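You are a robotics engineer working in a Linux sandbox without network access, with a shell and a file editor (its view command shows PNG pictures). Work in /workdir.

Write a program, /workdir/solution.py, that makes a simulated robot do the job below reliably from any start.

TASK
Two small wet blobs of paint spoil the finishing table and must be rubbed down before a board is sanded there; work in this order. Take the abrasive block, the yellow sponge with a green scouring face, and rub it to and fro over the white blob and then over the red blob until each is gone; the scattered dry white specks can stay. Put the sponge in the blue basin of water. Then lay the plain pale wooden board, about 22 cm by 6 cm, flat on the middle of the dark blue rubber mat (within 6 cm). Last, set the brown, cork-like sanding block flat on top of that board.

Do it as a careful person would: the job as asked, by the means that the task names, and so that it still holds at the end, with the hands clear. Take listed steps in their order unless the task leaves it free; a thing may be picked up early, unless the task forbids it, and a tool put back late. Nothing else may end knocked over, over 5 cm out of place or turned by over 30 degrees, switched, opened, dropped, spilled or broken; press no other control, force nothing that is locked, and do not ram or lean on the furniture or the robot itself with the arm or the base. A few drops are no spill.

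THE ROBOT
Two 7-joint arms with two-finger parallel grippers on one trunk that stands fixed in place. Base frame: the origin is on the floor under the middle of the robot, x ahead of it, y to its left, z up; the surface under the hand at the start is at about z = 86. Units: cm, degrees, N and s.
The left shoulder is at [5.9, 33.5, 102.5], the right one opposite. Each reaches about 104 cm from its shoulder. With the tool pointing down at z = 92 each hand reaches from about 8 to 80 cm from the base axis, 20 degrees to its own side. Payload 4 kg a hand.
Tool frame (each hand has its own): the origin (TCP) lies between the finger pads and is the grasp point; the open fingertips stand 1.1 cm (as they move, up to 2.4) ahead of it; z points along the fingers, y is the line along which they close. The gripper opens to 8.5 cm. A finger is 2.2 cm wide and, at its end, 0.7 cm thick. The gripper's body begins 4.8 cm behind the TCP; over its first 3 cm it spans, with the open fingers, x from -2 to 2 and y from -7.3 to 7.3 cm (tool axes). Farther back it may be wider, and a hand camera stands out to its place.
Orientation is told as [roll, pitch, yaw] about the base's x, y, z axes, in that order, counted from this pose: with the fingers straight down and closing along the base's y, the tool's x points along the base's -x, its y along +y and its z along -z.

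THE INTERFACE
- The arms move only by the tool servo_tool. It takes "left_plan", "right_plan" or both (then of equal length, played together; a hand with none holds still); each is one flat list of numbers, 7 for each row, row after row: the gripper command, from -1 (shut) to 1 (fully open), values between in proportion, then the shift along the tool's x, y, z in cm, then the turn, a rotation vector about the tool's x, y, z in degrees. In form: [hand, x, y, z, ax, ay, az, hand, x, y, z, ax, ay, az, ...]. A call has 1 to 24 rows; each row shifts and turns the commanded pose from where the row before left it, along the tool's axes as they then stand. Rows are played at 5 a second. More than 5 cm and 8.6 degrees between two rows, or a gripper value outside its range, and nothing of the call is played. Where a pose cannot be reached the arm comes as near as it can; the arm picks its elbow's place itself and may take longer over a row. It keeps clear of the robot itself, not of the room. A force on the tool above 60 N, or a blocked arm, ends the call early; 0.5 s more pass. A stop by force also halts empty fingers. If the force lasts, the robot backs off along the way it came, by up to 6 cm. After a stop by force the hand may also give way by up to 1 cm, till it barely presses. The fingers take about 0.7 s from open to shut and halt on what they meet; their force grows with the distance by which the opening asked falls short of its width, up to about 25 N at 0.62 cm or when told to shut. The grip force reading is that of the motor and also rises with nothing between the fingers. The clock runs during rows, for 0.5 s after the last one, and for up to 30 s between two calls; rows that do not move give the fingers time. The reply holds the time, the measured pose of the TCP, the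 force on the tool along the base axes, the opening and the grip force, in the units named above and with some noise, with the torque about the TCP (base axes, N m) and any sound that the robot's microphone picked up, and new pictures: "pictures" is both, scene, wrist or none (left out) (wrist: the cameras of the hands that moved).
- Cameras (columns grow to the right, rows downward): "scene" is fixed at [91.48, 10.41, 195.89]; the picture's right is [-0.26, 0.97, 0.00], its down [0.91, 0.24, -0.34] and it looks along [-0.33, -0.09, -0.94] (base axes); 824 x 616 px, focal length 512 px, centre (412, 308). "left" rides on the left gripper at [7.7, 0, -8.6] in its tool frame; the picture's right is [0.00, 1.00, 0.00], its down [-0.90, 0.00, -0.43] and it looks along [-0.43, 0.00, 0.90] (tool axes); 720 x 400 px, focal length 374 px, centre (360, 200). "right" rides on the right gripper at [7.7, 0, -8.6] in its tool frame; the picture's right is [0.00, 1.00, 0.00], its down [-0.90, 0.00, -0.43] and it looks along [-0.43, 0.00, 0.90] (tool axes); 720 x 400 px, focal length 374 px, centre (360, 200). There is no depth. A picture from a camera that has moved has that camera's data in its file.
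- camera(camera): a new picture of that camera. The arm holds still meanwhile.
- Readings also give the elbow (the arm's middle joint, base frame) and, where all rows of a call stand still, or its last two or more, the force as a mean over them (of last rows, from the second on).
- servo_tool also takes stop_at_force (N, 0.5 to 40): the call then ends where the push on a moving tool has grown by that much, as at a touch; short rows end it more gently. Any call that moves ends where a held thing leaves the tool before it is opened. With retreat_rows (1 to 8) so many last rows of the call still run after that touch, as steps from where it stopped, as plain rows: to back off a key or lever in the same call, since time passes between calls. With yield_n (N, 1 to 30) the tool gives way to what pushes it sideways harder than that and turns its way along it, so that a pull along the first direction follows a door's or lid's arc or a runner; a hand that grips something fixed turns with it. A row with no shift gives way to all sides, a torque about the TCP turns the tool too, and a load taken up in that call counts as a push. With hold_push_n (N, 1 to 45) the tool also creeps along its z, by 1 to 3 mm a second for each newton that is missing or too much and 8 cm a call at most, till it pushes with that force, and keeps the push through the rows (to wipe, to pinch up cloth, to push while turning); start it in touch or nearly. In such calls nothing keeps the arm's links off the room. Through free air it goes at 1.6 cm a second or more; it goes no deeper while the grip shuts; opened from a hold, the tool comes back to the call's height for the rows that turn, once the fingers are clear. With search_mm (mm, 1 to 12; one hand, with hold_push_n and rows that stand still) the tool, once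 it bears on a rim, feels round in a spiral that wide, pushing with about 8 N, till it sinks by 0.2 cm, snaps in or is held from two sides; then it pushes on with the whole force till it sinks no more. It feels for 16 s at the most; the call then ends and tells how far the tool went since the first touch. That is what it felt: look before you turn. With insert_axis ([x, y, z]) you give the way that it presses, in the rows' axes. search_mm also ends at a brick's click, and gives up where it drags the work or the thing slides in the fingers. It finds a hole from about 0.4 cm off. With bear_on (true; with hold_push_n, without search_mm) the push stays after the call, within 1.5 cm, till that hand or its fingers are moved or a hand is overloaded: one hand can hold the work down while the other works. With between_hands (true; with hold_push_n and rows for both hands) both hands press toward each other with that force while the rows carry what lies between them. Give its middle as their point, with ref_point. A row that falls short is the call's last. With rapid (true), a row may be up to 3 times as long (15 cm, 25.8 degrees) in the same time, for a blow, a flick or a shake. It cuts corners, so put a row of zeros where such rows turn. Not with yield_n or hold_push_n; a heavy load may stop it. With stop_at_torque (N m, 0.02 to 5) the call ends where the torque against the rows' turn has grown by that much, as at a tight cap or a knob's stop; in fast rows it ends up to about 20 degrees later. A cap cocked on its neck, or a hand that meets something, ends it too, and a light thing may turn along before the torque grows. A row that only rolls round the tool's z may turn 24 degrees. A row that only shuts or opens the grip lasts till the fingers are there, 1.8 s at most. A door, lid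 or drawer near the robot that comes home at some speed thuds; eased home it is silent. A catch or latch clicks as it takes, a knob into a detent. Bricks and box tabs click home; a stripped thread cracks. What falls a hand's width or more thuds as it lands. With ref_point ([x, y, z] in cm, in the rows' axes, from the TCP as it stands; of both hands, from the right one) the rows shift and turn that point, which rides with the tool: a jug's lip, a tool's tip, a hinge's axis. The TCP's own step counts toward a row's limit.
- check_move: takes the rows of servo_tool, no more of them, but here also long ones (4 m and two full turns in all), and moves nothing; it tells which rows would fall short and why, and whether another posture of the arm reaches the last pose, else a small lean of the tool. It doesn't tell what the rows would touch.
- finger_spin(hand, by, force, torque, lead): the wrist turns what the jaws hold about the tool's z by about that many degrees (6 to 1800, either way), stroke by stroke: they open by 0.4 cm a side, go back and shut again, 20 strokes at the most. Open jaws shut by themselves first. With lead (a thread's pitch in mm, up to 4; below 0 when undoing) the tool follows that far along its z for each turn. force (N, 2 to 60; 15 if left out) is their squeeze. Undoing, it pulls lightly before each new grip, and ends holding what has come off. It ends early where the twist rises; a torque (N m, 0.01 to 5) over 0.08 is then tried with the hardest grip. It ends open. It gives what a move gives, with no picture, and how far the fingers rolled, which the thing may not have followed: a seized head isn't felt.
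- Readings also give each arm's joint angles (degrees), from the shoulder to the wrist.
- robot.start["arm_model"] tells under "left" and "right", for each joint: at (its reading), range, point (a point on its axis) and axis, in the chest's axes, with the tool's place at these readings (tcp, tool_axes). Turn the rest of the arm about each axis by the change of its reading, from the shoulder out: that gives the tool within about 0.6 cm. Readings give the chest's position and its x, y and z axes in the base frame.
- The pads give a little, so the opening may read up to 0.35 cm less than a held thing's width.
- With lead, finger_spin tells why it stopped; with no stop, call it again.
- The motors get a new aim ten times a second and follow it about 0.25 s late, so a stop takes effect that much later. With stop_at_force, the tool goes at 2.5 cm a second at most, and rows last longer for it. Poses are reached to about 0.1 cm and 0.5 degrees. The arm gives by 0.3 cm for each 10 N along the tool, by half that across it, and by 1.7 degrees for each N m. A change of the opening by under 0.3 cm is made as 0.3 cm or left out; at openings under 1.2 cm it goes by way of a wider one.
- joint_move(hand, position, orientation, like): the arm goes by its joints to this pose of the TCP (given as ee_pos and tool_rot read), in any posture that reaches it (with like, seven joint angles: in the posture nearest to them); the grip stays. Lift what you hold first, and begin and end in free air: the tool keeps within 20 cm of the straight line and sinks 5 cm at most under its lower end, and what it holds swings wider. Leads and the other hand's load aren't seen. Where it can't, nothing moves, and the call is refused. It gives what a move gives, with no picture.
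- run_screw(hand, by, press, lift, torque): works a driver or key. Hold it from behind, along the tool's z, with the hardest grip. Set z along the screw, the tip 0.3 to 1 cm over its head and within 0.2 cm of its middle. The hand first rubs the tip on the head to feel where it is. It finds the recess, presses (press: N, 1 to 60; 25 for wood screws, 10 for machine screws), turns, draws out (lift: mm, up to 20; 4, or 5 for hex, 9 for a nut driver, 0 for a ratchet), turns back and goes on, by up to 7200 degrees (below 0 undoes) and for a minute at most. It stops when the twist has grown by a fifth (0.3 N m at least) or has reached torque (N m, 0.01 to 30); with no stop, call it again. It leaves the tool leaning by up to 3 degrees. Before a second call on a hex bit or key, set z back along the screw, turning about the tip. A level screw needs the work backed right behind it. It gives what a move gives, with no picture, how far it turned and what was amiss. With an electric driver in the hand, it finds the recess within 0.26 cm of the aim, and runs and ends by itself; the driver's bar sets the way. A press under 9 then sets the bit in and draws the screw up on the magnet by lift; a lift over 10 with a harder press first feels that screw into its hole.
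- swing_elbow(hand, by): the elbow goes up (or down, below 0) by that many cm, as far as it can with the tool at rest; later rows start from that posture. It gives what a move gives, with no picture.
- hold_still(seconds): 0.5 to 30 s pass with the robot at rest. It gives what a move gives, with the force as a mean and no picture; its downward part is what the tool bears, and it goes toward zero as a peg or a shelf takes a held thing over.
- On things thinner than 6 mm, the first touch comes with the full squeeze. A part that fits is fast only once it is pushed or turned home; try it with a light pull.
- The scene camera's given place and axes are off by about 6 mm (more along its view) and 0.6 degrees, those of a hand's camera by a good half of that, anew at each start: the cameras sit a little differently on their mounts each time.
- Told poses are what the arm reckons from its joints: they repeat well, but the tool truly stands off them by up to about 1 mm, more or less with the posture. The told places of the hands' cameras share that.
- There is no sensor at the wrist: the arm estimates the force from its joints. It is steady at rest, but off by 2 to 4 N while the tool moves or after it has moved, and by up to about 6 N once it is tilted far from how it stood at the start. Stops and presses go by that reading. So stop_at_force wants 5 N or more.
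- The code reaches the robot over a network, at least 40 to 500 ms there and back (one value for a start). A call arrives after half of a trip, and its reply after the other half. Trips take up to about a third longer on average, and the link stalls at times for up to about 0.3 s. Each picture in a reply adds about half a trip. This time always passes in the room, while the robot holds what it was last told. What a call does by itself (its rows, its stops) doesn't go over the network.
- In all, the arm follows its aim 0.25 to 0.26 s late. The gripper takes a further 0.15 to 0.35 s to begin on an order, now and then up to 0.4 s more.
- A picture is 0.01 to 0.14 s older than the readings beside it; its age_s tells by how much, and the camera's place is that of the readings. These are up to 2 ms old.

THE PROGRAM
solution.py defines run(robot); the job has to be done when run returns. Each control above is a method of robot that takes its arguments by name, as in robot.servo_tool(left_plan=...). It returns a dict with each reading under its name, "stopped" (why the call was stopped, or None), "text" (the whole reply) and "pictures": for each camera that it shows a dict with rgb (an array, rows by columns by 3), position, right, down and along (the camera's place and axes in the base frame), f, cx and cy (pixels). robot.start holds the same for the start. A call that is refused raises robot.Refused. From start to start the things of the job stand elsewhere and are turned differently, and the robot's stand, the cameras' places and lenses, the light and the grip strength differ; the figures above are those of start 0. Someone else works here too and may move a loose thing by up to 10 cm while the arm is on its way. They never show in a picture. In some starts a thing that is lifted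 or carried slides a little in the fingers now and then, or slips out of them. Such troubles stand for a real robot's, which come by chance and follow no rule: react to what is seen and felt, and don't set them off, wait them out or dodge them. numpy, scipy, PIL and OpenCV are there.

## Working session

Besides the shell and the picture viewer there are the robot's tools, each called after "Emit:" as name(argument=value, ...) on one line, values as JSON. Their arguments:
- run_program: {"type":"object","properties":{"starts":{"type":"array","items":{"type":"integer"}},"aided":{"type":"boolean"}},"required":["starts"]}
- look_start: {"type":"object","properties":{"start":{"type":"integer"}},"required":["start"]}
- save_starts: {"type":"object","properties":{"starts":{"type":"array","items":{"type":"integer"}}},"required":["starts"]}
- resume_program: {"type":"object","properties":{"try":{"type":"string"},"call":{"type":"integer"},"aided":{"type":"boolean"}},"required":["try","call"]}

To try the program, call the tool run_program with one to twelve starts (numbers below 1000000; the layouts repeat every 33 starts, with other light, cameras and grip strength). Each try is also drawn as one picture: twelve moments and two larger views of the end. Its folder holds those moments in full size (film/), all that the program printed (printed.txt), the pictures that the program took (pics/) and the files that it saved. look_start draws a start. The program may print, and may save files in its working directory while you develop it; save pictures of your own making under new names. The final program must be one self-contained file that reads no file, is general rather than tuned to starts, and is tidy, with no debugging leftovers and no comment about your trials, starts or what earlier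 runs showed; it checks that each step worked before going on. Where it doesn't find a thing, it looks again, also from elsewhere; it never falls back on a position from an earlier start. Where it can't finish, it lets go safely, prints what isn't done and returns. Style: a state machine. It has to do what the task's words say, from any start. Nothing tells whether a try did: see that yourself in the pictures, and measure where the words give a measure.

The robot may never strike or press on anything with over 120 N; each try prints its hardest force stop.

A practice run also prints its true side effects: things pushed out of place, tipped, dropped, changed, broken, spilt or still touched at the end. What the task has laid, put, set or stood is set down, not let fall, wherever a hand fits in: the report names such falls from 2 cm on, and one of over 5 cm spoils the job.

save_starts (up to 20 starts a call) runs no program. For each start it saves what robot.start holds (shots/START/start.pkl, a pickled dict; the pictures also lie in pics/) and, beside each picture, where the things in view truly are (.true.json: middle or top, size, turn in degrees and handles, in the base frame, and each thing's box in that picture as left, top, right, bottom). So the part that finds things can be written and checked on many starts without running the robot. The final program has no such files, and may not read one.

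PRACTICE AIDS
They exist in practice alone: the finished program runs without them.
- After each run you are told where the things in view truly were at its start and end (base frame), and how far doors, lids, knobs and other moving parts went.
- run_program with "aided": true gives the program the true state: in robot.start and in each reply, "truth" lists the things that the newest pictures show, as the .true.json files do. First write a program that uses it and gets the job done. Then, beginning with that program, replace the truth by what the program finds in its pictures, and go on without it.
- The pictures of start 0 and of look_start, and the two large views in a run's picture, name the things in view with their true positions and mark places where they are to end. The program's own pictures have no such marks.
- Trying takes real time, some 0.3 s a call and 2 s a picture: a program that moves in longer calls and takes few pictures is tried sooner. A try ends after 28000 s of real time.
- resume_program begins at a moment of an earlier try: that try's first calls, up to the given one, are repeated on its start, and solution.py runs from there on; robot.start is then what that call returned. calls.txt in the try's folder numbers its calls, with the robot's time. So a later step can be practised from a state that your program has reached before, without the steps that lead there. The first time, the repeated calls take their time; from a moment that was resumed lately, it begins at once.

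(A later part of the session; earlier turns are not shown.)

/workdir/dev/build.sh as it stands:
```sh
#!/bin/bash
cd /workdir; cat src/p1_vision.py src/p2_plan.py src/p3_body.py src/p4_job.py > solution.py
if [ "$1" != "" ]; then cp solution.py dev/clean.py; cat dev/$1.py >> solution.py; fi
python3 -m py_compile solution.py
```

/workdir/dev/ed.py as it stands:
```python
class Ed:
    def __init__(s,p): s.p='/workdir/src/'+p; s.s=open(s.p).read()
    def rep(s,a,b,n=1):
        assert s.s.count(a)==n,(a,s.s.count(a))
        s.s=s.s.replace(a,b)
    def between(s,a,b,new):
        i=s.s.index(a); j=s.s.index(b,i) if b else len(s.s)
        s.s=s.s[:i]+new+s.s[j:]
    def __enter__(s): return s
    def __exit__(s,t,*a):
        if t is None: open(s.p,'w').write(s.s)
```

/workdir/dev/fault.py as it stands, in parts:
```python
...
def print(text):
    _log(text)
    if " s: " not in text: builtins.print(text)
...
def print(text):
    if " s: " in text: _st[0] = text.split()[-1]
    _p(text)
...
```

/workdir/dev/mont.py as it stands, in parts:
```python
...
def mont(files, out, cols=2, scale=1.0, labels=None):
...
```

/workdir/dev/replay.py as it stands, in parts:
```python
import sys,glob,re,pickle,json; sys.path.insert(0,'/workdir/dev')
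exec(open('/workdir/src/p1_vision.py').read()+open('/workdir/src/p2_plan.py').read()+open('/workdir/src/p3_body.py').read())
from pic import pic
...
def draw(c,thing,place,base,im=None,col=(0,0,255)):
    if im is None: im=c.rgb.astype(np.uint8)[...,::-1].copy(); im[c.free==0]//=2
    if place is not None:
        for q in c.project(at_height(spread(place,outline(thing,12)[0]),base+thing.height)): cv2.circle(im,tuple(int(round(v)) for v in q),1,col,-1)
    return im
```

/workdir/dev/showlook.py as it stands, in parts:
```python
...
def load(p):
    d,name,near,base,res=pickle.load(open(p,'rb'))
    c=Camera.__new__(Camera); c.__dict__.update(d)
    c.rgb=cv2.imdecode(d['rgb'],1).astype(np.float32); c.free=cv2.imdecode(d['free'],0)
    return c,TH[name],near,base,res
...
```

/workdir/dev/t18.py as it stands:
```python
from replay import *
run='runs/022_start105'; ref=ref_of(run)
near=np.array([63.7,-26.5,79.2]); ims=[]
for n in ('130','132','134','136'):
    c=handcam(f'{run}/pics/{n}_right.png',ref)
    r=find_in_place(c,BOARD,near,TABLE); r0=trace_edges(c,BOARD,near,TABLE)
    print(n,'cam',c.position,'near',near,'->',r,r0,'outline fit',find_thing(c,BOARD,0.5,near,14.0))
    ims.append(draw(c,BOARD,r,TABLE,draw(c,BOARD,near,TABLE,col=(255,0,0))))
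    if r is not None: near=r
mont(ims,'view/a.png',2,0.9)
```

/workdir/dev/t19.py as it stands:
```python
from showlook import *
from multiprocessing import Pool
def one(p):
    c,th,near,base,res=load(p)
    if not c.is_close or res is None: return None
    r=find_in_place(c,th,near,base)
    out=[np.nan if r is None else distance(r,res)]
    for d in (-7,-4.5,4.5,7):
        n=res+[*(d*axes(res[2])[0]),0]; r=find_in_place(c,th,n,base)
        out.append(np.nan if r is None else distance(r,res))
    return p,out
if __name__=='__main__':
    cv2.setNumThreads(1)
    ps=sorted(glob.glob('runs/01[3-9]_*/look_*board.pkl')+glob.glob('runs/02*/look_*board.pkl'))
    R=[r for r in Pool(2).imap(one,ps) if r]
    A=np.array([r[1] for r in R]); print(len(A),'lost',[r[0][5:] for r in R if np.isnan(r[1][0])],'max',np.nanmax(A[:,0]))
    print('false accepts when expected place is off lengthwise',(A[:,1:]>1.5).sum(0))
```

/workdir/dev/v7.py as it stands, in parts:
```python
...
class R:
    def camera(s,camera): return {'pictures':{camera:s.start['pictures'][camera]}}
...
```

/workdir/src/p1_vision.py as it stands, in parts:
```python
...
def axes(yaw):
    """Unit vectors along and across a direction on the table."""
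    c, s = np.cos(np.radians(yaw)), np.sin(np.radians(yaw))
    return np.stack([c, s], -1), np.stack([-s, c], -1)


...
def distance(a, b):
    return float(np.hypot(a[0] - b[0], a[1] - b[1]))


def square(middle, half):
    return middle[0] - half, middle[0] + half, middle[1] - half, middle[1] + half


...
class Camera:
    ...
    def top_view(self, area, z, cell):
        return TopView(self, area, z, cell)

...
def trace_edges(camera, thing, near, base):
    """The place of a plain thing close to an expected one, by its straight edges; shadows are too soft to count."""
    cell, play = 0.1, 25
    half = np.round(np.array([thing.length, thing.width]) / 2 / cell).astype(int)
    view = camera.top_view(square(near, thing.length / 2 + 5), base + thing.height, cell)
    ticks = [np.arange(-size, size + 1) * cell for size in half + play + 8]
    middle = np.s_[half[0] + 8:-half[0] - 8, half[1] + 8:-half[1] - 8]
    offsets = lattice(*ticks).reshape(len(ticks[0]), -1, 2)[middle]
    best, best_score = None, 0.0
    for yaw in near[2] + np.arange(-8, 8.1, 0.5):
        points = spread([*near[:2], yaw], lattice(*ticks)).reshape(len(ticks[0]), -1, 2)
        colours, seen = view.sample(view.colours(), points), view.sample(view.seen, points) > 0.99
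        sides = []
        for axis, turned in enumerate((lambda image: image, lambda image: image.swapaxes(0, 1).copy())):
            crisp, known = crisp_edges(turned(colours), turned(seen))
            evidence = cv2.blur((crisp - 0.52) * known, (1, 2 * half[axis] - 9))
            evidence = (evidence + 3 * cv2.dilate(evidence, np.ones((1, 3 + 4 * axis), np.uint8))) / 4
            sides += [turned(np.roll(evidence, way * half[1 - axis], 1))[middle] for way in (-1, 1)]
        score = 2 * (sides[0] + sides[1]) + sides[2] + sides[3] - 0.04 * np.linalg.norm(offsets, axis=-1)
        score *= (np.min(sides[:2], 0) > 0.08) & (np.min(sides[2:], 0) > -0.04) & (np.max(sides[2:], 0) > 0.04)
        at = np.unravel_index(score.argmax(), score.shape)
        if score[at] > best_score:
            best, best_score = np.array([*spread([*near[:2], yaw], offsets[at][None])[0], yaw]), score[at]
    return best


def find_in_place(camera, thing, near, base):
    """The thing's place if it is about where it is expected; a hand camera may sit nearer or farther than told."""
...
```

```bash
cd /workdir && cp -r src src_v023 && python3 - <<'E'
import sys; sys.path.insert(0,'dev')
from ed import Ed
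with Ed('p1_vision.py') as e:
    e.rep("cell, play = 0.1, 25\n","cell, play = 0.1, np.array([105, 25])\n")
    e.rep("view = camera.top_view(square(near, thing.length / 2 + 5), base + thing.height, cell)","view = camera.top_view(square(near, thing.length / 2 + 13), base + thing.height, cell)")
    e.rep("sides[2] + sides[3] - 0.04 * np.linalg.norm(offsets, axis=-1)","sides[2] + sides[3] - np.linalg.norm(offsets * [0.025, 0.04], axis=-1)")
    e.rep(" & (np.max(sides[2:], 0) > 0.04)","")
E
dev/build.sh && cat dev/showlook.py && sed -n 1,60p dev/replay.py && time python3 dev/t18.py 2>&1 | tail -8
```

```text
from replay import *
TH={t.name:t for t in (SPONGE,BASIN,BOARD,MAT,BLOCK)}
def load(p):
    d,name,near,base,res=pickle.load(open(p,'rb'))
    c=Camera.__new__(Camera); c.__dict__.update(d)
    c.rgb=cv2.imdecode(d['rgb'],1).astype(np.float32); c.free=cv2.imdecode(d['free'],0)
    return c,TH[name],near,base,res
if __name__=='__main__':
    ims=[]
    for p in sys.argv[1:]:
        c,th,near,base,res=load(p)
        im=draw(c,th,near,base,col=(255,0,0)); im=draw(c,th,res,base,im); ims.append(cv2.resize(im,(720,int(720*im.shape[0]/im.shape[1])))[:400])
    mont(ims,'view/a.png',2,1.0)
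import sys,glob,re,pickle,json; sys.path.insert(0,'/workdir/dev')
exec(open('/workdir/src/p1_vision.py').read()+open('/workdir/src/p2_plan.py').read()+open('/workdir/src/p3_body.py').read())
from pic import pic
from mont import mont
np.set_printoptions(precision=2,suppress=True,linewidth=200)
def ref_of(run):
    c=Camera(pic(sorted(glob.glob(run+'/pics/*_scene.png'))[1])); return c.balance()
def handcam(path,ref,half=4.25):
    c=Camera(pic(path))
    right,down,along=c.frame
    x=-0.9*down-0.43*along; z=-0.43*down+0.9*along; x/=np.linalg.norm(x); z/=np.linalg.norm(z)
    tool=np.stack([x,right,z],1); position=c.position-tool@[7.7,0,-8.6]
    finger = np.concatenate([lattice([-1.5, 1.5], [half - 0.5, half + 1.3], [tip_reach(2 * half) + 0.4]), lattice([-2.4, 2.4], [half - 0.5, 8.0], [-3.0, -5.0])])
    for side in (-1,1): c.hide(position + (finger * [1, side, 1]) @ tool.T)
    c.balance(ref); return c
def draw(c,thing,place,base,im=None,col=(0,0,255)):
    if im is None: im=c.rgb.astype(np.uint8)[...,::-1].copy(); im[c.free==0]//=2
    if place is not None:
        for q in c.project(at_height(spread(place,outline(thing,12)[0]),base+thing.height)): cv2.circle(im,tuple(int(round(v)) for v in q),1,col,-1)
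    return im
130 cam [ 63.03 -28.68 112.88] near [ 63.7 -26.5  79.2] -> [ 63.64 -26.28  79.2 ] [ 63.64 -26.28  79.2 ] outline fit [ 64.29 -22.    79.87]
132 cam [ 63.77 -24.1  103.94] near [ 63.64 -26.28  79.2 ] -> [ 62.73 -19.29  79.2 ] [ 62.73 -19.29  79.2 ] outline fit [ 63.19 -15.88  78.89]
134 cam [ 62.08 -22.73 103.96] near [ 62.73 -19.29  79.2 ] -> [ 62.67 -18.57  79.2 ] [ 62.67 -18.57  79.2 ] outline fit [ 63.49 -14.49  77.57]
136 cam [ 61.84 -21.6  103.95] near [ 62.67 -18.57  79.2 ] -> [ 62.67 -18.57  79.2 ] [ 62.67 -18.57  79.2 ] outline fit [ 63.45 -13.44  79.5 ]
real	0m3.673s
user	0m3.653s
sys	0m0.177s
```

```bash
cd /workdir && time python3 dev/t19.py; grep -i -E "board|plank" runs/022_start105/*.txt | head -20; ls runs/022_start105
```

```text
149 lost [] max 6.099970786805513
false accepts when expected place is off lengthwise [5 5 8 8]
runs/022_start105/printed.txt:243 s: take_board
runs/022_start105/printed.txt:280 s: lay_board
runs/022_start105/printed.txt:292 s: check_board
calls.txt
film
film.png
pics
printed.txt
solution.py
real	1m46.235s
user	3m22.004s
sys	0m5.550s
```

View /workdir/view/a.png

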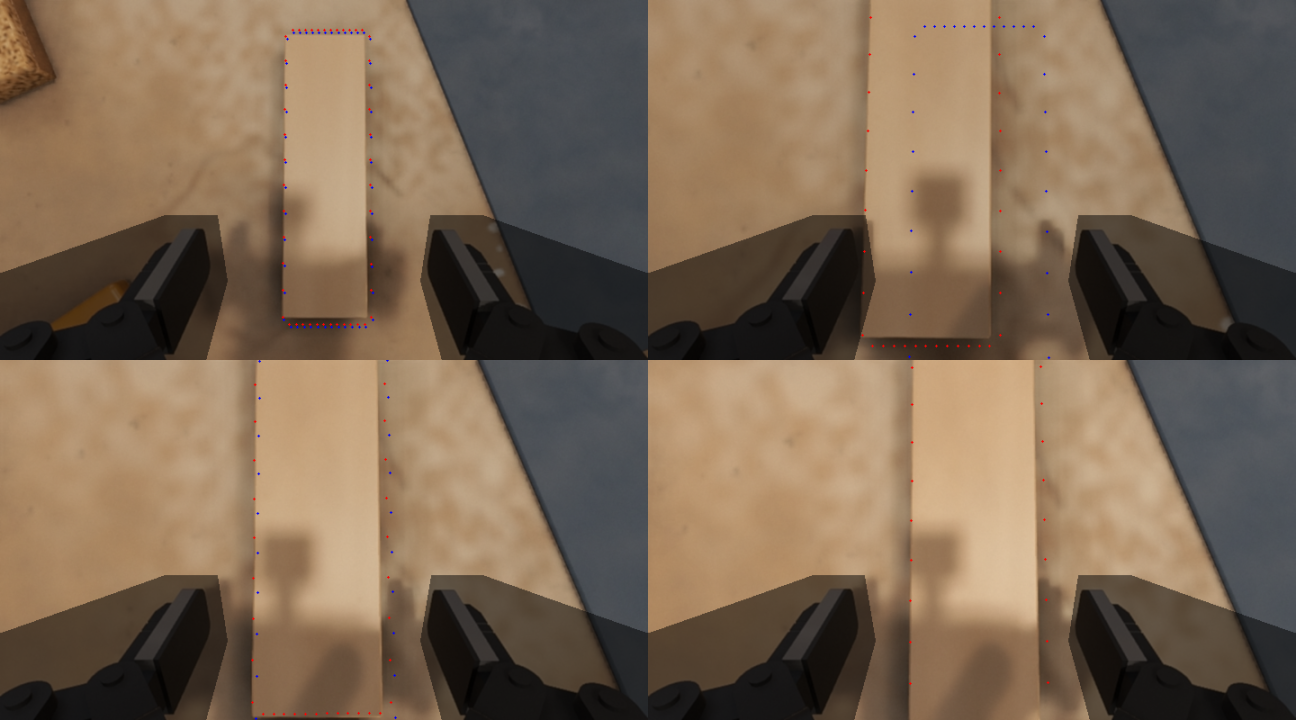

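```bash
cd /workdir && cat > dev/t21.py <<'E'
from showlook import *
from multiprocessing import Pool
def one(p):
    c,th,near,base,res=load(p)
    if not c.is_close or res is None: return None
    out=[find_in_place(c,th,near,base)]
    for d in (-7,-4.5,4.5,7):
        out.append(find_in_place(c,th,res+[*(d*axes(res[2])[0]),0],base))
    return p,res,out
if __name__=='__main__':
    cv2.setNumThreads(1)
    ps=sorted(glob.glob('runs/01[3-9]_*/look_*board.pkl')+glob.glob('runs/02*/look_*board.pkl'))
    R=[r for r in Pool(2).imap(one,ps) if r]
    ims=[]
    for p,res,out in R:
        d=[np.nan if r is None else distance(r,res) for r in out]
        if d[0]>0.6 or np.nanmax(d)>1.5 or np.isnan(d[0]):
            print(p,np.round(d,1))
            c,th,near,base,_=load(p)
            im=draw(c,th,res,base,col=(255,0,0)); im=draw(c,th,out[0],base,im,col=(0,255,0)); im=draw(c,th,out[int(np.nanargmax(d))],base,im)
            cv2.putText(im,p[5:],(5,20),0,0.6,(255,255,255),1); ims.append(im)
    print(len(R),'none',sum(r is None for _,_,o in R for r in o))
    mont(ims[:15],'view/a.png',3,0.62)
E
python3 dev/t21.py
```

```text
runs/013_start14/look_114_board.pkl [0.  1.4 1.4 4.4 4.4]
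runs/013_start28/look_110_board.pkl [0.2 1.4 1.4 4.4 4.4]
runs/014_start15/look_105_board.pkl [0.  1.4 1.4 4.2 4.2]
runs/014_start15/look_183_board.pkl [0.  0.  0.  3.9 3.9]
runs/015_start19/look_102_board.pkl [0.  5.5 4.5 0.  0. ]
runs/015_start19/look_104_board.pkl [6.1 5.3 6.  6.1 6.4]
runs/016_start61/look_156_board.pkl [0.  1.7 1.7 4.  4. ]
runs/017_start47/look_125_board.pkl [0.  1.6 1.6 4.2 4.2]
runs/021_start47/look_138_board.pkl [0.  1.6 1.6 4.2 4.2]
149 none 0
```

View /workdir/view/a.png

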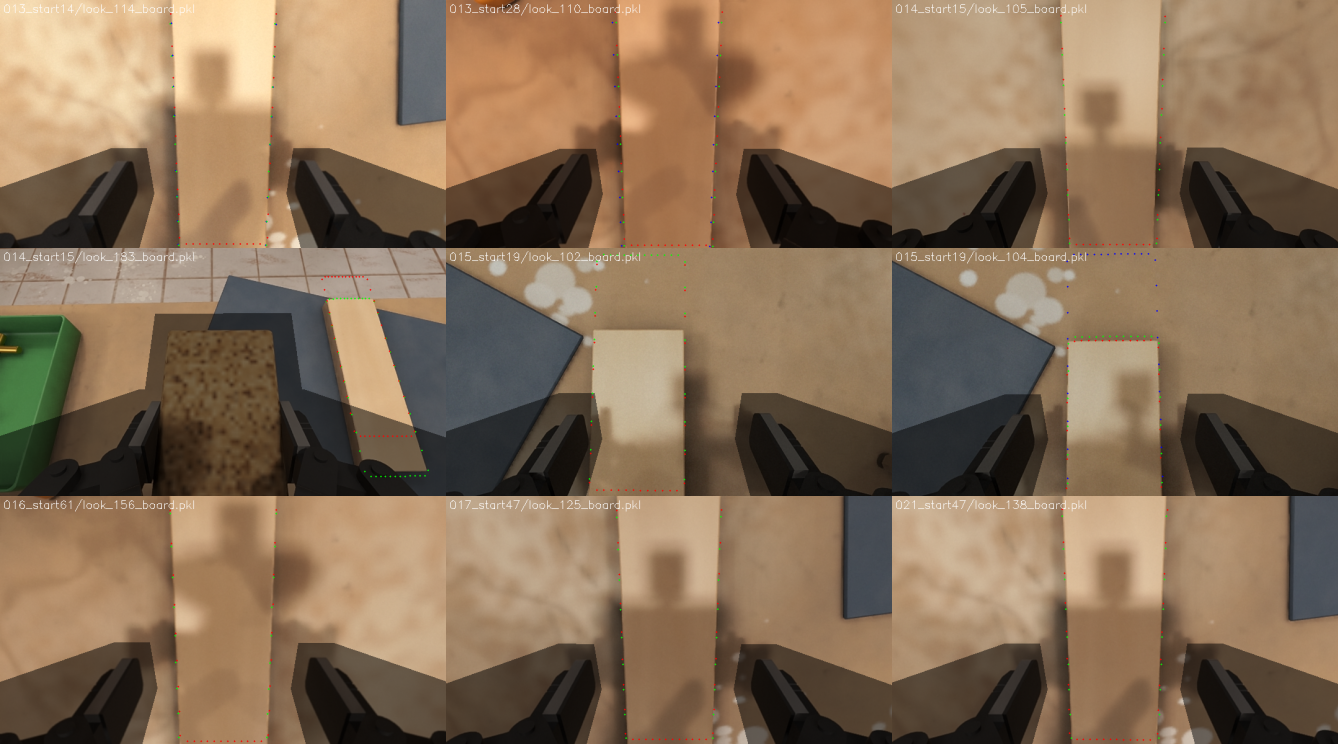

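```bash
cd /workdir && python3 - <<'E'
import sys; sys.path.insert(0,'dev')
from ed import Ed
with Ed('p1_vision.py') as e:
    e.rep("""        score = 2 * (sides[0] + sides[1]) + sides[2] + sides[3] - np.linalg.norm(offsets * [0.025, 0.04], axis=-1)
""","""        cut_across = turned(cv2.dilate(np.maximum(evidence, 0), np.ones((1, 2 * half[0] - 39), np.uint8)))[middle]
        score = 2 * (sides[0] + sides[1] - cut_across) + sides[2] + sides[3]
        score -= np.linalg.norm(offsets * [0.025, 0.04], axis=-1)
""")
E
dev/build.sh; python3 dev/t18.py; python3 dev/t21.py; cat > /tmp/t.py <<'E'
import sys; sys.path.insert(0,'/workdir/dev')
from showlook import *
import time
c,th,near,base,res=load('runs/015_start19/look_102_board.pkl')
t=time.process_time(); print(near,res,find_in_place(c,th,near,base),time.process_time()-t)
c,th,near,base,res=load('runs/015_start19/look_104_board.pkl')
print(near,res,find_in_place(c,th,near,base))
E
python3 /tmp/t.py
```

```text
130 cam [ 63.03 -28.68 112.88] near [ 63.7 -26.5  79.2] -> [ 63.64 -26.28  79.2 ] [ 63.64 -26.28  79.2 ] outline fit [ 64.29 -22.    79.87]
132 cam [ 63.77 -24.1  103.94] near [ 63.64 -26.28  79.2 ] -> [ 62.73 -19.29  79.2 ] [ 62.73 -19.29  79.2 ] outline fit [ 63.19 -15.88  78.89]
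134 cam [ 62.08 -22.73 103.96] near [ 62.73 -19.29  79.2 ] -> [ 62.67 -18.57  79.2 ] [ 62.67 -18.57  79.2 ] outline fit [ 63.49 -14.49  77.57]
136 cam [ 61.84 -21.6  103.95] near [ 62.67 -18.57  79.2 ] -> [ 62.67 -18.57  79.2 ] [ 62.67 -18.57  79.2 ] outline fit [ 63.45 -13.44  79.5 ]
runs/013_start14/look_114_board.pkl [0.  1.4 1.4 4.4 4.4]
runs/013_start28/look_110_board.pkl [0.2 1.4 1.4 4.4 4.4]
runs/014_start15/look_105_board.pkl [0.  1.4 1.4 4.2 4.2]
runs/014_start15/look_176_board.pkl [2.3 2.3 2.3 2.3 2.3]
runs/015_start19/look_102_board.pkl [nan nan nan nan nan]
[ 58.18 -41.19 116.47] [ 60.32 -41.04 115.97] None 0.857054138
[ 60.32 -41.04 115.97] [ 60.73 -41.84 116.97] [ 58.01 -36.38 116.47]/workdir/dev/t21.py:17: RuntimeWarning: All-NaN axis encountered
  if d[0]>0.6 or np.nanmax(d)>1.5 or np.isnan(d[0]):
Traceback (most recent call last):
  File "/workdir/dev/t21.py", line 20, in <module>
    im=draw(c,th,res,base,col=(255,0,0)); im=draw(c,th,out[0],base,im,col=(0,255,0)); im=draw(c,th,out[int(np.nanargmax(d))],base,im)
                                                                                                           ~~~~~~~~~~~~^^^
ValueError: All-NaN slice encountered
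```

```bash
cd /workdir && sed -i 's/out\[int(np.nanargmax(d))\]/out[int(np.argmax(np.nan_to_num(d)))]/; s/np.nanmax(d)>1.5/np.max(np.nan_to_num(d))>1.5/' dev/t21.py && python3 dev/t21.py
```

```text
runs/013_start14/look_114_board.pkl [0.  1.4 1.4 4.4 4.4]
runs/013_start28/look_110_board.pkl [0.2 1.4 1.4 4.4 4.4]
runs/014_start15/look_105_board.pkl [0.  1.4 1.4 4.2 4.2]
runs/014_start15/look_176_board.pkl [2.3 2.3 2.3 2.3 2.3]
runs/015_start19/look_102_board.pkl [nan nan nan nan nan]
runs/015_start19/look_104_board.pkl [6.1 nan 6.  6.1 6.4]
runs/016_start61/look_156_board.pkl [0.  1.7 1.7 4.  4. ]
runs/017_start47/look_125_board.pkl [0.  1.5 1.6 4.1 4.2]
runs/021_start47/look_138_board.pkl [0.  1.6 1.6 4.2 4.2]
149 none 6
```

View /workdir/view/a.png

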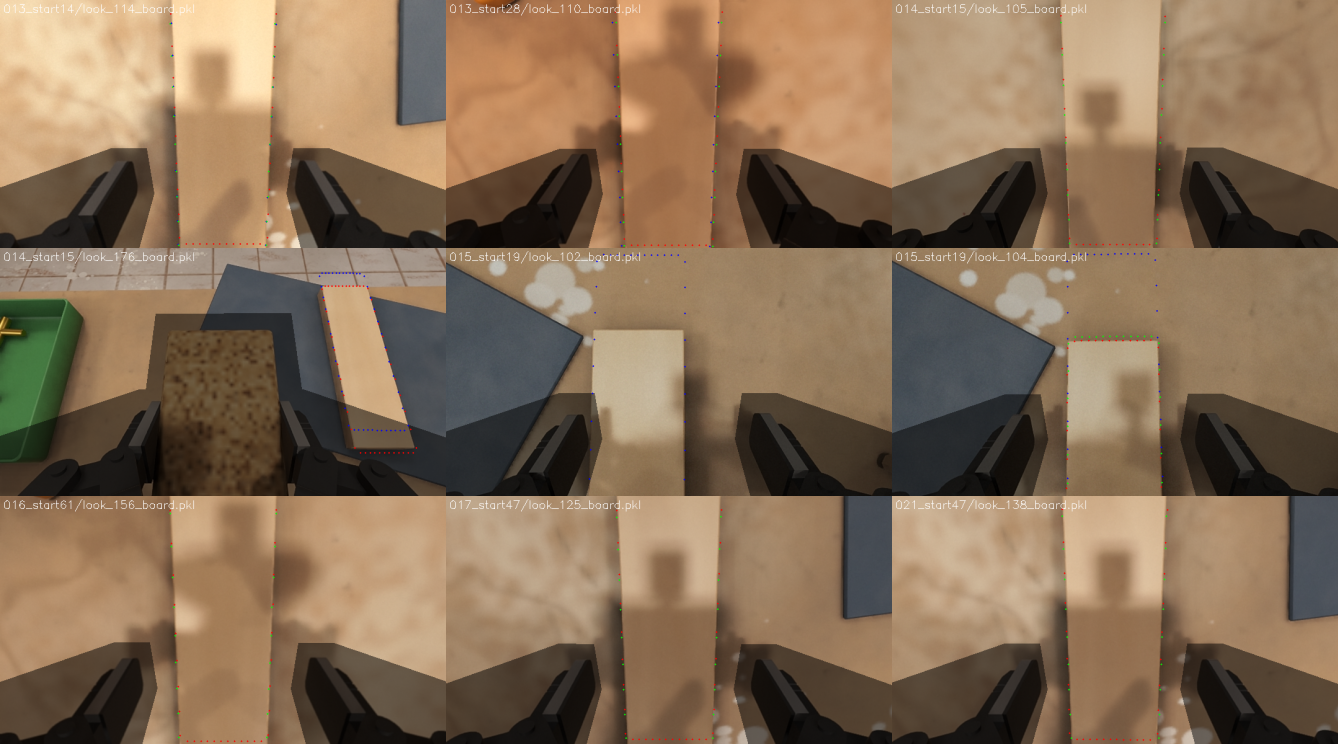

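```bash
cd /workdir && dev/build.sh && awk 'length>120' solution.py | wc -l; python3 -m pyflakes solution.py 2>&1 | head; sed -n '/^def trace_edges/,/^def find_in_place/p' solution.py; sed -n '300,370p' src/p4_job.py; cp -r src src_v023b
```

```text
0
python3.13: No module named pyflakes
def trace_edges(camera, thing, near, base):
    """The place of a plain thing close to an expected one, by its straight edges; shadows are too soft to count."""
    cell, play = 0.1, np.array([105, 25])
    half = np.round(np.array([thing.length, thing.width]) / 2 / cell).astype(int)
    view = camera.top_view(square(near, thing.length / 2 + 13), base + thing.height, cell)
    ticks = [np.arange(-size, size + 1) * cell for size in half + play + 8]
    middle = np.s_[half[0] + 8:-half[0] - 8, half[1] + 8:-half[1] - 8]
    offsets = lattice(*ticks).reshape(len(ticks[0]), -1, 2)[middle]
    best, best_score = None, 0.0
    for yaw in near[2] + np.arange(-8, 8.1, 0.5):
        points = spread([*near[:2], yaw], lattice(*ticks)).reshape(len(ticks[0]), -1, 2)
        colours, seen = view.sample(view.colours(), points), view.sample(view.seen, points) > 0.99
        sides = []
        for axis, turned in enumerate((lambda image: image, lambda image: image.swapaxes(0, 1).copy())):
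            crisp, known = crisp_edges(turned(colours), turned(seen))
            evidence = cv2.blur((crisp - 0.52) * known, (1, 2 * half[axis] - 9))
            evidence = (evidence + 3 * cv2.dilate(evidence, np.ones((1, 3 + 4 * axis), np.uint8))) / 4
            sides += [turned(np.roll(evidence, way * half[1 - axis], 1))[middle] for way in (-1, 1)]
        cut_across = turned(cv2.dilate(np.maximum(evidence, 0), np.ones((1, 2 * half[0] - 39), np.uint8)))[middle]
        score = 2 * (sides[0] + sides[1] - cut_across) + sides[2] + sides[3]
        score -= np.linalg.norm(offsets * [0.025, 0.04], axis=-1)
        score *= (np.min(sides[:2], 0) > 0.08) & (np.min(sides[2:], 0) > -0.04)
        at = np.unravel_index(score.argmax(), score.shape)
        if score[at] > best_score:
            best, best_score = np.array([*spread([*near[:2], yaw], offsets[at][None])[0], yaw]), score[at]
    return best


def find_in_place(camera, thing, near, base):

    def enter(self, plans):
        """Takes the best plan's hand to its first key pose, and gives its second."""
        refusal = Trouble("no arm reaches")
        for plan in sorted(plans, key=lambda plan: plan.cost)[:8]:
            self.hand = plan.hand
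            self.body.park(HANDS[1 - HANDS.index(plan.hand)])
            self.body.rise(plan.hand)
            try:
                self.body.jump(plan.hand, plan.route[0], plan.joints)
                return plan.route[1]
            except Trouble as trouble:
                refusal = trouble
        raise refusal

    def take(self, thing, plans):
        """Grips the thing and lifts it a little."""
        look = self.enter(plans)
        body, hand = self.body, self.hand
        try:
            grip = self.approach(thing, look)
            body.set_opening(hand, SPONGE_SQUEEZE if thing is SPONGE else 0.0)
            if not body.holds(hand, thing):
                raise Trouble(f"the fingers did not close on the {thing.name}")
        except Trouble as trouble:
            self.shunned.append((body.arms[hand].wrist(look), 10.0 if isinstance(trouble, Blocked) else 1.0))
            raise
        body.load[hand], self.taken_from, self.misses[thing] = thing, grip[[0, 1, 3]], 0
        body.glide(hand, self.lifted(LOW_CARRY), pace=1.0)

    def approach(self, thing, look):
        """Looks at the thing from ever closer and brings the open fingers round it; gives that pose."""
        body, hand, expected = self.body, self.hand, self.places[thing]
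        body.feel_toward(hand, look)
        for count in range(4):
            moved, seen = self.look_at(thing), self.places[thing]
            if distance(seen, expected) > 5 or abs(wrap(seen[2] - expected[2], 180)) > 15:
                raise Trouble(f"the {thing.name} has been moved")
            base = self.base_under(thing, seen)
            grip = grip_pose(thing, seen, base, look[3] + wrap(seen[2] - look[3], 180), look[4])
            body.feel_toward(hand, raised(grip, HOVER))
            if count and moved < 1.0:
                break
        grip = self.feel_for_table(grip, base) if thing is BOARD else self.feel_beside(thing, grip, base)
        body.glide(hand, grip, pace=0.5)
        return grip

    def take_for(self, thing, target, base, heading_cost, in_the_way=False):
        """Takes a thing with a grip that serves at the target, else for a stopover; tells which."""
        plans = [] if in_the_way else self.haul_plans(thing, self.places[thing], target, base, heading_cost)
        direct = True
        if least_cost(plans) > COSTLY:
            cost, self.stopover, there = self.best_stopover(thing, target, base, heading_cost)
            if cost + 1 < least_cost(plans):
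                plans, direct = there, False
        self.take(thing, plans)
        return direct

    def feel_for_table(self, grip, base):
        """Touches down beside a thin thing with open fingers; gives the grip pose that follows."""
        expected = base + tip_depth(OPEN, grip[4])
        touch = self.body.lower(self.hand, expected - 0.7, 6)
        if touch is not None and touch > expected + 0.9:
            touch = self.body.lower(self.hand, expected - 0.7, 8)
        if touch is None:
            return grip
        if touch > expected + 0.9:
            raise Trouble("a finger met something above the table")
        return raised(grip, touch - expected - 0.1)

    def feel_beside(self, thing, grip, base):
```

Emit:
run_program(starts=[101,102,105,200,279,291,317,353])

```text
start 101: the program ran to its end; ended at 353 s after 137 calls; force stops 0; side effects: none; picture: runs/031_start101/film.png
truly, at the start (base frame, cm): grout sponge middle [35.8, 18.7, 87.6]; water basin middle [66.0, 22.1, 90.0], turned -8.0 degrees; maple offcut middle [60.7, -19.8, 86.9], turned 88.0 degrees; sanding mat middle [90.0, -15.6, 86.2], turned 85.0 degrees; sanding block middle [30.2, 0.9, 87.5], turned -34.0 degrees; caulking gun trigger middle [37.5, -35.4, 87.8], turned to -0.0 degrees (shut 0.0, open 20.0); tack cloth middle [31.8, 34.6, 86.3], its own corners [[39.0, 43.6, 86.4], [23.4, 41.9, 86.3], [24.8, 26.2, 86.3], [40.4, 27.9, 86.4]], 100% lying open; caulking gun middle [36.3, -41.3, 88.1], turned 10.0 degrees
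truly, at the end (base frame, cm): grout sponge middle [65.4, 22.5, 88.0]; water basin middle [66.0, 22.1, 90.0], turned -8.0 degrees; maple offcut middle [90.8, -15.4, 87.3], turned 29.0 degrees; sanding mat middle [90.0, -15.6, 86.2], turned 85.0 degrees; sanding block middle [90.7, -15.0, 89.8], turned -150.0 degrees; caulking gun middle [36.3, -41.3, 88.1], turned 10.0 degrees; caulking gun trigger middle [37.5, -35.4, 87.8], turned to -0.0 degrees (shut 0.0, open 20.0); tack cloth middle [31.8, 34.6, 86.3], its own corners [[39.0, 43.6, 86.4], [23.4, 41.9, 86.3], [24.8, 26.2, 86.3], [40.4, 27.9, 86.4]], 100% lying open; nozzle cap middle [34.9, -64.9, 88.8], turned 10.0 degrees
truly, parts that move: caulking gun trigger turns from 0 (shut) to 20 (open) degrees: -0 at the start, -0 to -0 on the way, -0 at the end; plinth frame turns from -1 (shut) to 1 (open) degrees: -1 at the start, -1 to -1 on the way, -1 at the end
0 s: find_blobs
28 s: take_sponge
59 s: rub_white
136 s: rub_red
213 s: dunk_sponge
233 s: check_sponge
239 s: take_board
277 s: lay_board
290 s: check_board
295 s: take_block
329 s: set_block
348 s: check_block
The job is done.

start 102: the program ran to its end; ended at 390 s after 155 calls; force stops 0; side effects: none; picture: runs/031_start102/film.png
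truly, at the start (base frame, cm): grout sponge middle [22.5, 15.3, 87.6]; water basin middle [59.1, 39.5, 90.0], turned 63.0 degrees; maple offcut middle [54.1, -26.4, 86.9], turned 93.0 degrees; sanding mat middle [86.4, -12.9, 86.2], turned -76.0 degrees; sanding block middle [29.1, 1.2, 87.5], turned -174.0 degrees; caulking gun trigger middle [37.5, -30.4, 87.8], turned to -0.0 degrees (shut 0.0, open 20.0); tack cloth middle [31.8, 39.6, 86.3], its own corners [[39.0, 48.6, 86.4], [23.4, 46.9, 86.3], [24.8, 31.2, 86.3], [40.4, 32.9, 86.4]], 100% lying open; caulking gun middle [36.3, -36.3, 88.1], turned 10.0 degrees
truly, at the end (base frame, cm): grout sponge middle [59.1, 39.5, 88.0]; water basin middle [59.1, 39.5, 90.0], turned 63.0 degrees; maple offcut middle [86.3, -13.4, 87.3], turned 32.0 degrees; sanding mat middle [86.4, -12.9, 86.2], turned -76.0 degrees; sanding block middle [86.6, -13.6, 89.8], turned -147.0 degrees; caulking gun middle [36.3, -36.3, 88.1], turned 10.0 degrees; tack cloth middle [31.8, 39.6, 86.3], its own corners [[39.0, 48.6, 86.4], [23.4, 46.9, 86.3], [24.8, 31.2, 86.3], [40.4, 32.9, 86.4]], 100% lying open; nozzle cap middle [34.9, -59.9, 88.8], turned 10.0 degrees; caulking gun trigger middle [37.5, -30.4, 87.8], turned to -0.0 degrees (shut 0.0, open 20.0)
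truly, parts that move: caulking gun trigger turns from 0 (shut) to 20 (open) degrees: -0 at the start, -0 to -0 on the way, -0 at the end; plinth frame turns from -1 (shut) to 1 (open) degrees: -1 at the start, -1 to -1 on the way, -1 at the end; spray bottle trigger turns from 0 (shut) to 20 (open) degrees: -0 at the start, -0 to -0 on the way, -0 at the end
0 s: find_blobs
27 s: take_sponge
57 s: rub_white
134 s: rub_red
208 s: dunk_sponge
226 s: check_sponge
231 s: take_board
271 s: lay_board
285 s: check_board
290 s: take_block
321 s: stop_over
334 s: check_board
339 s: take_block
370 s: set_block
385 s: check_block
The job is done.

start 105: the program ran to its end; ended at 339 s after 137 calls; force stops 0; side effects: none; picture: runs/031_start105/film.png
truly, at the start (base frame, cm): grout sponge middle [33.4, 14.7, 87.6]; water basin middle [65.8, 25.6, 90.0], turned -2.0 degrees; maple offcut middle [63.6, -26.5, 86.9], turned 79.0 degrees; sanding mat middle [87.1, -23.4, 86.2], turned -80.0 degrees; sanding block middle [38.6, -10.0, 87.5], turned 104.0 degrees; caulking gun trigger middle [42.5, -40.4, 87.8], turned to -0.0 degrees (shut 0.0, open 20.0); caulking gun middle [41.3, -46.3, 88.1], turned 10.0 degrees; tack cloth middle [36.8, 29.6, 86.3], its own corners [[44.0, 38.5, 86.4], [28.4, 36.8, 86.3], [29.8, 21.2, 86.3], [45.4, 22.9, 86.4]], 100% lying open
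truly, at the end (base frame, cm): grout sponge middle [66.5, 25.7, 88.0]; water basin middle [65.8, 25.6, 90.0], turned -2.0 degrees; maple offcut middle [87.2, -23.0, 87.3], turned 34.0 degrees; sanding mat middle [87.1, -23.4, 86.2], turned -80.0 degrees; sanding block middle [86.5, -22.2, 89.8], turned 35.0 degrees; caulking gun middle [41.3, -46.3, 88.1], turned 10.0 degrees; caulking gun trigger middle [42.5, -40.4, 87.8], turned to -0.0 degrees (shut 0.0, open 20.0); tack cloth middle [36.8, 29.6, 86.3], its own corners [[44.0, 38.5, 86.4], [28.4, 36.8, 86.3], [29.8, 21.2, 86.3], [45.4, 22.9, 86.4]], 100% lying open; nozzle cap middle [39.9, -69.9, 88.8], turned 10.0 degrees
truly, parts that move: caulking gun trigger turns from 0 (shut) to 20 (open) degrees: -0 at the start, -0 to -0 on the way, -0 at the end; plinth frame turns from -1 (shut) to 1 (open) degrees: -1 at the start, -1 to -1 on the way, -1 at the end; spray bottle trigger turns from 0 (shut) to 20 (open) degrees: -0 at the start, -0 to -0 on the way, -0 at the end
0 s: find_blobs
26 s: take_sponge
57 s: rub_white
133 s: rub_red
212 s: dunk_sponge
231 s: check_sponge
239 s: take_board
270 s: lay_board
283 s: check_board
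288 s: take_block
318 s: set_block
334 s: check_block
The job is done.

start 200: the program ran to its end; ended at 381 s after 138 calls; force stops 0; side effects: none; picture: runs/031_start200/film.png
truly, at the start (base frame, cm): grout sponge middle [35.8, 18.7, 87.6]; water basin middle [66.0, 22.1, 90.0], turned -8.0 degrees; maple offcut middle [60.7, -19.8, 86.9], turned 88.0 degrees; sanding mat middle [90.0, -15.6, 86.2], turned 85.0 degrees; sanding block middle [30.2, 0.9, 87.5], turned -34.0 degrees; caulking gun trigger middle [37.5, -35.4, 87.8], turned to -0.0 degrees (shut 0.0, open 20.0); tack cloth middle [31.8, 34.6, 86.3], its own corners [[39.0, 43.6, 86.4], [23.4, 41.9, 86.3], [24.8, 26.2, 86.3], [40.4, 27.9, 86.4]], 100% lying open; caulking gun middle [36.3, -41.3, 88.1], turned 10.0 degrees
truly, at the end (base frame, cm): grout sponge middle [64.7, 22.5, 88.0]; water basin middle [66.0, 22.1, 90.0], turned -8.0 degrees; maple offcut middle [90.5, -15.6, 87.3], turned 28.0 degrees; sanding mat middle [90.0, -15.6, 86.2], turned 85.0 degrees; sanding block middle [91.0, -15.7, 89.8], turned -151.0 degrees; caulking gun middle [36.3, -41.3, 88.1], turned 10.0 degrees; caulking gun trigger middle [37.5, -35.4, 87.8], turned to -0.0 degrees (shut 0.0, open 20.0); tack cloth middle [31.8, 34.6, 86.3], its own corners [[39.0, 43.6, 86.4], [23.4, 41.9, 86.3], [24.8, 26.2, 86.3], [40.4, 27.9, 86.4]], 100% lying open; nozzle cap middle [34.9, -64.9, 88.8], turned 10.0 degrees
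truly, parts that move: caulking gun trigger turns from 0 (shut) to 20 (open) degrees: -0 at the start, -0 to -0 on the way, -0 at the end; plinth frame turns from -1 (shut) to 1 (open) degrees: -1 at the start, -1 to -1 on the way, -1 at the end
0 s: find_blobs
28 s: take_sponge
64 s: rub_white
148 s: rub_red
234 s: dunk_sponge
256 s: check_sponge
261 s: take_board
300 s: lay_board
315 s: check_board
320 s: take_block
354 s: set_block
375 s: check_block
The job is done.

start 279: the program ran to its end; ended at 481 s after 182 calls; force stops 0; side effects: none; picture: runs/031_start279/film.png
truly, at the start (base frame, cm): grout sponge middle [29.4, 13.9, 87.6]; water basin middle [61.2, 25.8, 90.0], turned 180.0 degrees; maple offcut middle [57.0, -22.0, 86.9], turned 180.0 degrees; sanding mat middle [96.9, -25.1, 86.2], turned 72.0 degrees; sanding block middle [34.7, 0.0, 87.5], turned 32.0 degrees; tack cloth middle [36.8, 29.6, 86.3], its own corners [[44.0, 38.5, 86.4], [28.4, 36.8, 86.3], [29.8, 21.2, 86.3], [45.4, 22.9, 86.4]], 100% lying open; caulking gun trigger middle [42.5, -40.4, 87.8], turned to -0.0 degrees (shut 0.0, open 20.0)
truly, at the end (base frame, cm): grout sponge middle [61.1, 26.0, 88.0]; water basin middle [61.2, 25.8, 90.0], turned 180.0 degrees; maple offcut middle [97.5, -25.1, 87.3], turned 179.0 degrees; sanding mat middle [96.9, -25.1, 86.2], turned 72.0 degrees; sanding block middle [97.4, -25.8, 89.8], turned -1.0 degrees; caulking gun middle [41.3, -46.3, 88.1], turned 10.0 degrees; caulking gun trigger middle [42.5, -40.4, 87.8], turned to -0.0 degrees (shut 0.0, open 20.0); tack cloth middle [36.8, 29.6, 86.3], its own corners [[44.0, 38.5, 86.4], [28.4, 36.8, 86.3], [29.8, 21.2, 86.3], [45.4, 22.9, 86.4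]], 100% lying open; nozzle cap middle [39.9, -69.9, 88.8], turned 10.0 degrees
truly, parts that move: caulking gun trigger turns from 0 (shut) to 20 (open) degrees: -0 at the start, -0 to -0 on the way, -0 at the end; plinth frame turns from -1 (shut) to 1 (open) degrees: -1 at the start, -1 to -1 on the way, -1 at the end; spray bottle trigger turns from 0 (shut) to 20 (open) degrees: -0 at the start, -0 to -0 on the way, -0 at the end
0 s: find_blobs
26 s: take_sponge
58 s: rub_white
142 s: rub_red
226 s: dunk_sponge
246 s: check_sponge
252 s: take_board
290 s: stop_over
302 s: check_board
309 s: take_board
353 s: lay_board
368 s: check_board
374 s: take_block
405 s: stop_over
418 s: check_board
425 s: take_block
457 s: set_block
475 s: check_block
The job is done.

start 291: the program ran to its end; ended at 348 s after 141 calls; force stops 0; side effects: none; picture: runs/031_start291/film.png
truly, at the start (base frame, cm): grout sponge middle [41.7, -9.6, 87.6]; water basin middle [58.0, 27.2, 90.0], turned 177.0 degrees; maple offcut middle [59.8, -29.8, 86.9], turned -98.0 degrees; sanding mat middle [86.8, -17.9, 86.2], turned -81.0 degrees; sanding block middle [29.8, -3.1, 87.5], turned 111.0 degrees; tack cloth middle [36.8, 29.6, 86.3], its own corners [[44.0, 38.5, 86.4], [28.4, 36.8, 86.3], [29.8, 21.2, 86.3], [45.4, 22.9, 86.4]], 100% lying open; caulking gun trigger middle [42.5, -40.4, 87.8], turned to -0.0 degrees (shut 0.0, open 20.0)
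truly, at the end (base frame, cm): grout sponge middle [57.5, 27.9, 88.0]; water basin middle [58.0, 27.2, 90.0], turned 177.0 degrees; maple offcut middle [87.1, -18.1, 87.3], turned -158.0 degrees; sanding mat middle [86.8, -17.9, 86.2], turned -81.0 degrees; sanding block middle [87.7, -18.2, 89.8], turned 22.0 degrees; caulking gun middle [41.3, -46.3, 88.1], turned 10.0 degrees; caulking gun trigger middle [42.5, -40.4, 87.8], turned to -0.0 degrees (shut 0.0, open 20.0); tack cloth middle [36.8, 29.6, 86.3], its own corners [[44.0, 38.5, 86.4], [28.4, 36.8, 86.3], [29.8, 21.2, 86.3], [45.4, 22.9, 86.4]], 100% lying open; nozzle cap middle [39.9, -69.9, 88.8], turned 10.0 degrees
truly, parts that move: caulking gun trigger turns from 0 (shut) to 20 (open) degrees: -0 at the start, -0 to -0 on the way, -0 at the end; plinth frame turns from -1 (shut) to 1 (open) degrees: -1 at the start, -1 to -1 on the way, -1 at the end
0 s: find_blobs
27 s: take_sponge
60 s: rub_white
136 s: rub_red
218 s: dunk_sponge
236 s: check_sponge
241 s: take_board
278 s: lay_board
290 s: check_board
295 s: take_block
326 s: set_block
343 s: check_block
The job is done.

start 317: the program ran to its end; ended at 396 s after 142 calls; force stops 0; side effects: none; picture: runs/031_start317/film.png
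truly, at the start (base frame, cm): grout sponge middle [32.9, 11.3, 87.6]; water basin middle [55.6, 26.5, 90.0], turned 113.0 degrees; maple offcut middle [52.0, -22.0, 86.9], turned 180.0 degrees; sanding mat middle [90.9, -14.1, 86.2], turned 106.0 degrees; sanding block middle [35.2, -13.1, 87.5], turned 98.0 degrees; tack cloth middle [31.8, 29.6, 86.3], its own corners [[39.0, 38.6, 86.4], [23.4, 36.9, 86.3], [24.8, 21.2, 86.3], [40.4, 22.9, 86.4]], 100% lying open; caulking gun trigger middle [37.5, -40.4, 87.8], turned to -0.0 degrees (shut 0.0, open 20.0)
truly, at the end (base frame, cm): grout sponge middle [56.1, 26.8, 88.0]; water basin middle [55.6, 26.5, 90.0], turned 113.0 degrees; maple offcut middle [90.6, -14.9, 87.3], turned -150.0 degrees; sanding mat middle [90.9, -14.1, 86.2], turned 106.0 degrees; sanding block middle [90.6, -14.7, 89.8], turned 30.0 degrees; caulking gun middle [36.3, -46.3, 88.1], turned 10.0 degrees; caulking gun trigger middle [37.5, -40.4, 87.8], turned to -0.0 degrees (shut 0.0, open 20.0); tack cloth middle [31.8, 29.6, 86.3], its own corners [[39.0, 38.6, 86.4], [23.4, 36.9, 86.3], [24.8, 21.2, 86.3], [40.4, 22.9, 86.4]], 100% lying open; nozzle cap middle [34.9, -69.9, 88.8], turned 10.0 degrees
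truly, parts that move: caulking gun trigger turns from 0 (shut) to 20 (open) degrees: -0 at the start, -0 to -0 on the way, -0 at the end; plinth frame turns from -1 (shut) to 1 (open) degrees: -1 at the start, -1 to -1 on the way, -1 at the end
0 s: find_blobs
27 s: take_sponge
62 s: rub_white
150 s: rub_red
237 s: dunk_sponge
258 s: check_sponge
263 s: take_board
304 s: lay_board
320 s: check_board
334 s: take_block
371 s: set_block
391 s: check_block
The job is done.

start 353: the program ran to its end; ended at 370 s after 141 calls; force stops 0; side effects: none; picture: runs/031_start353/film.png
truly, at the start (base frame, cm): grout sponge middle [25.8, 13.8, 87.6]; water basin middle [54.3, 30.9, 90.0], turned 77.0 degrees; maple offcut middle [52.0, -17.0, 86.9], turned -180.0 degrees; sanding mat middle [80.6, -9.2, 86.2], turned 100.0 degrees; sanding block middle [26.3, 0.9, 87.5], turned -69.0 degrees; caulking gun trigger middle [37.5, -35.4, 87.8], turned to -0.0 degrees (shut 0.0, open 20.0); tack cloth middle [31.8, 34.7, 86.3], its own corners [[39.0, 43.6, 86.4], [23.3, 41.9, 86.3], [24.8, 26.2, 86.3], [40.4, 27.9, 86.4]], 100% lying open; caulking gun middle [36.3, -41.2, 88.1], turned 10.0 degrees
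truly, at the end (base frame, cm): grout sponge middle [53.2, 31.0, 88.0]; water basin middle [54.3, 30.9, 90.0], turned 77.0 degrees; maple offcut middle [81.5, -9.2, 87.3], turned -180.0 degrees; sanding mat middle [80.6, -9.2, 86.2], turned 100.0 degrees; sanding block middle [81.4, -9.3, 89.8], turned -179.0 degrees; caulking gun middle [36.3, -41.2, 88.1], turned 10.0 degrees; caulking gun trigger middle [37.5, -35.4, 87.8], turned to -0.0 degrees (shut 0.0, open 20.0); tack cloth middle [31.8, 34.7, 86.3], its own corners [[39.0, 43.6, 86.4], [23.3, 41.9, 86.3], [24.8, 26.2, 86.3], [40.4, 27.9, 86.4]], 100% lying open; nozzle cap middle [34.9, -64.9, 88.8], turned 10.0 degrees
truly, parts that move: caulking gun trigger turns from 0 (shut) to 20 (open) degrees: -0 at the start, -0 to -0 on the way, -0 at the end; plinth frame turns from -1 (shut) to 1 (open) degrees: -1 at the start, -1 to -1 on the way, -1 at the end
0 s: find_blobs
30 s: take_sponge
64 s: rub_white
146 s: rub_red
228 s: dunk_sponge
248 s: check_sponge
252 s: take_board
290 s: lay_board
304 s: check_board
310 s: take_block
343 s: set_block
364 s: check_block
The job is done.
```

```bash
cd /workdir && python3 dev/paintcheck.py 031; cat dev/paintcheck.py
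```

```text
from replay import *
ims=[]
for run in [r for a in sys.argv[1:] for r in sorted(glob.glob(f'runs/{a}_start*'),key=lambda s:int(s.split('start')[1]))]:
    P=sorted(glob.glob(run+'/pics/*_scene.png'))
    a,b=Camera(pic(P[1])),Camera(pic(P[-1])); a.balance()
    mid=np.mean([find_blob(a,p) for p in PAINTS.values()],0)
    pair=[]
    for c in (a,b):
        v=c.top_view((mid[0]-10,mid[0]+10,mid[1]-15,mid[1]+15),TABLE,0.11)
        px=c.project(at_height(v.xy,TABLE)).astype(np.float32)
        pair.append(cv2.remap(c.rgb,px,None,cv2.INTER_CUBIC).clip(0,255).astype(np.uint8)[...,::-1].copy())
    im=np.concatenate(pair,0); cv2.putText(im,run.split('start')[1],(3,18),0,0.6,(0,0,0),2); ims.append(im)
mont(ims,'view/a.png',6,1.0)Traceback (most recent call last):
  File "/workdir/dev/paintcheck.py", line 6, in <module>
    mid=np.mean([find_blob(a,p) for p in PAINTS.values()],0)
    return _methods._mean(a, axis=axis, dtype=dtype,
           ~~~~~~~~~~~~~~^^^^^^^^^^^^^^^^^^^^^^^^^^^
                          out=out, **kwargs)
                          ^^^^^^^^^^^^^^^^^^
    ret = umr_sum(arr, axis, dtype, out, keepdims, where=where)
TypeError: unsupported operand type(s) for +: 'NoneType' and 'NoneType'
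```

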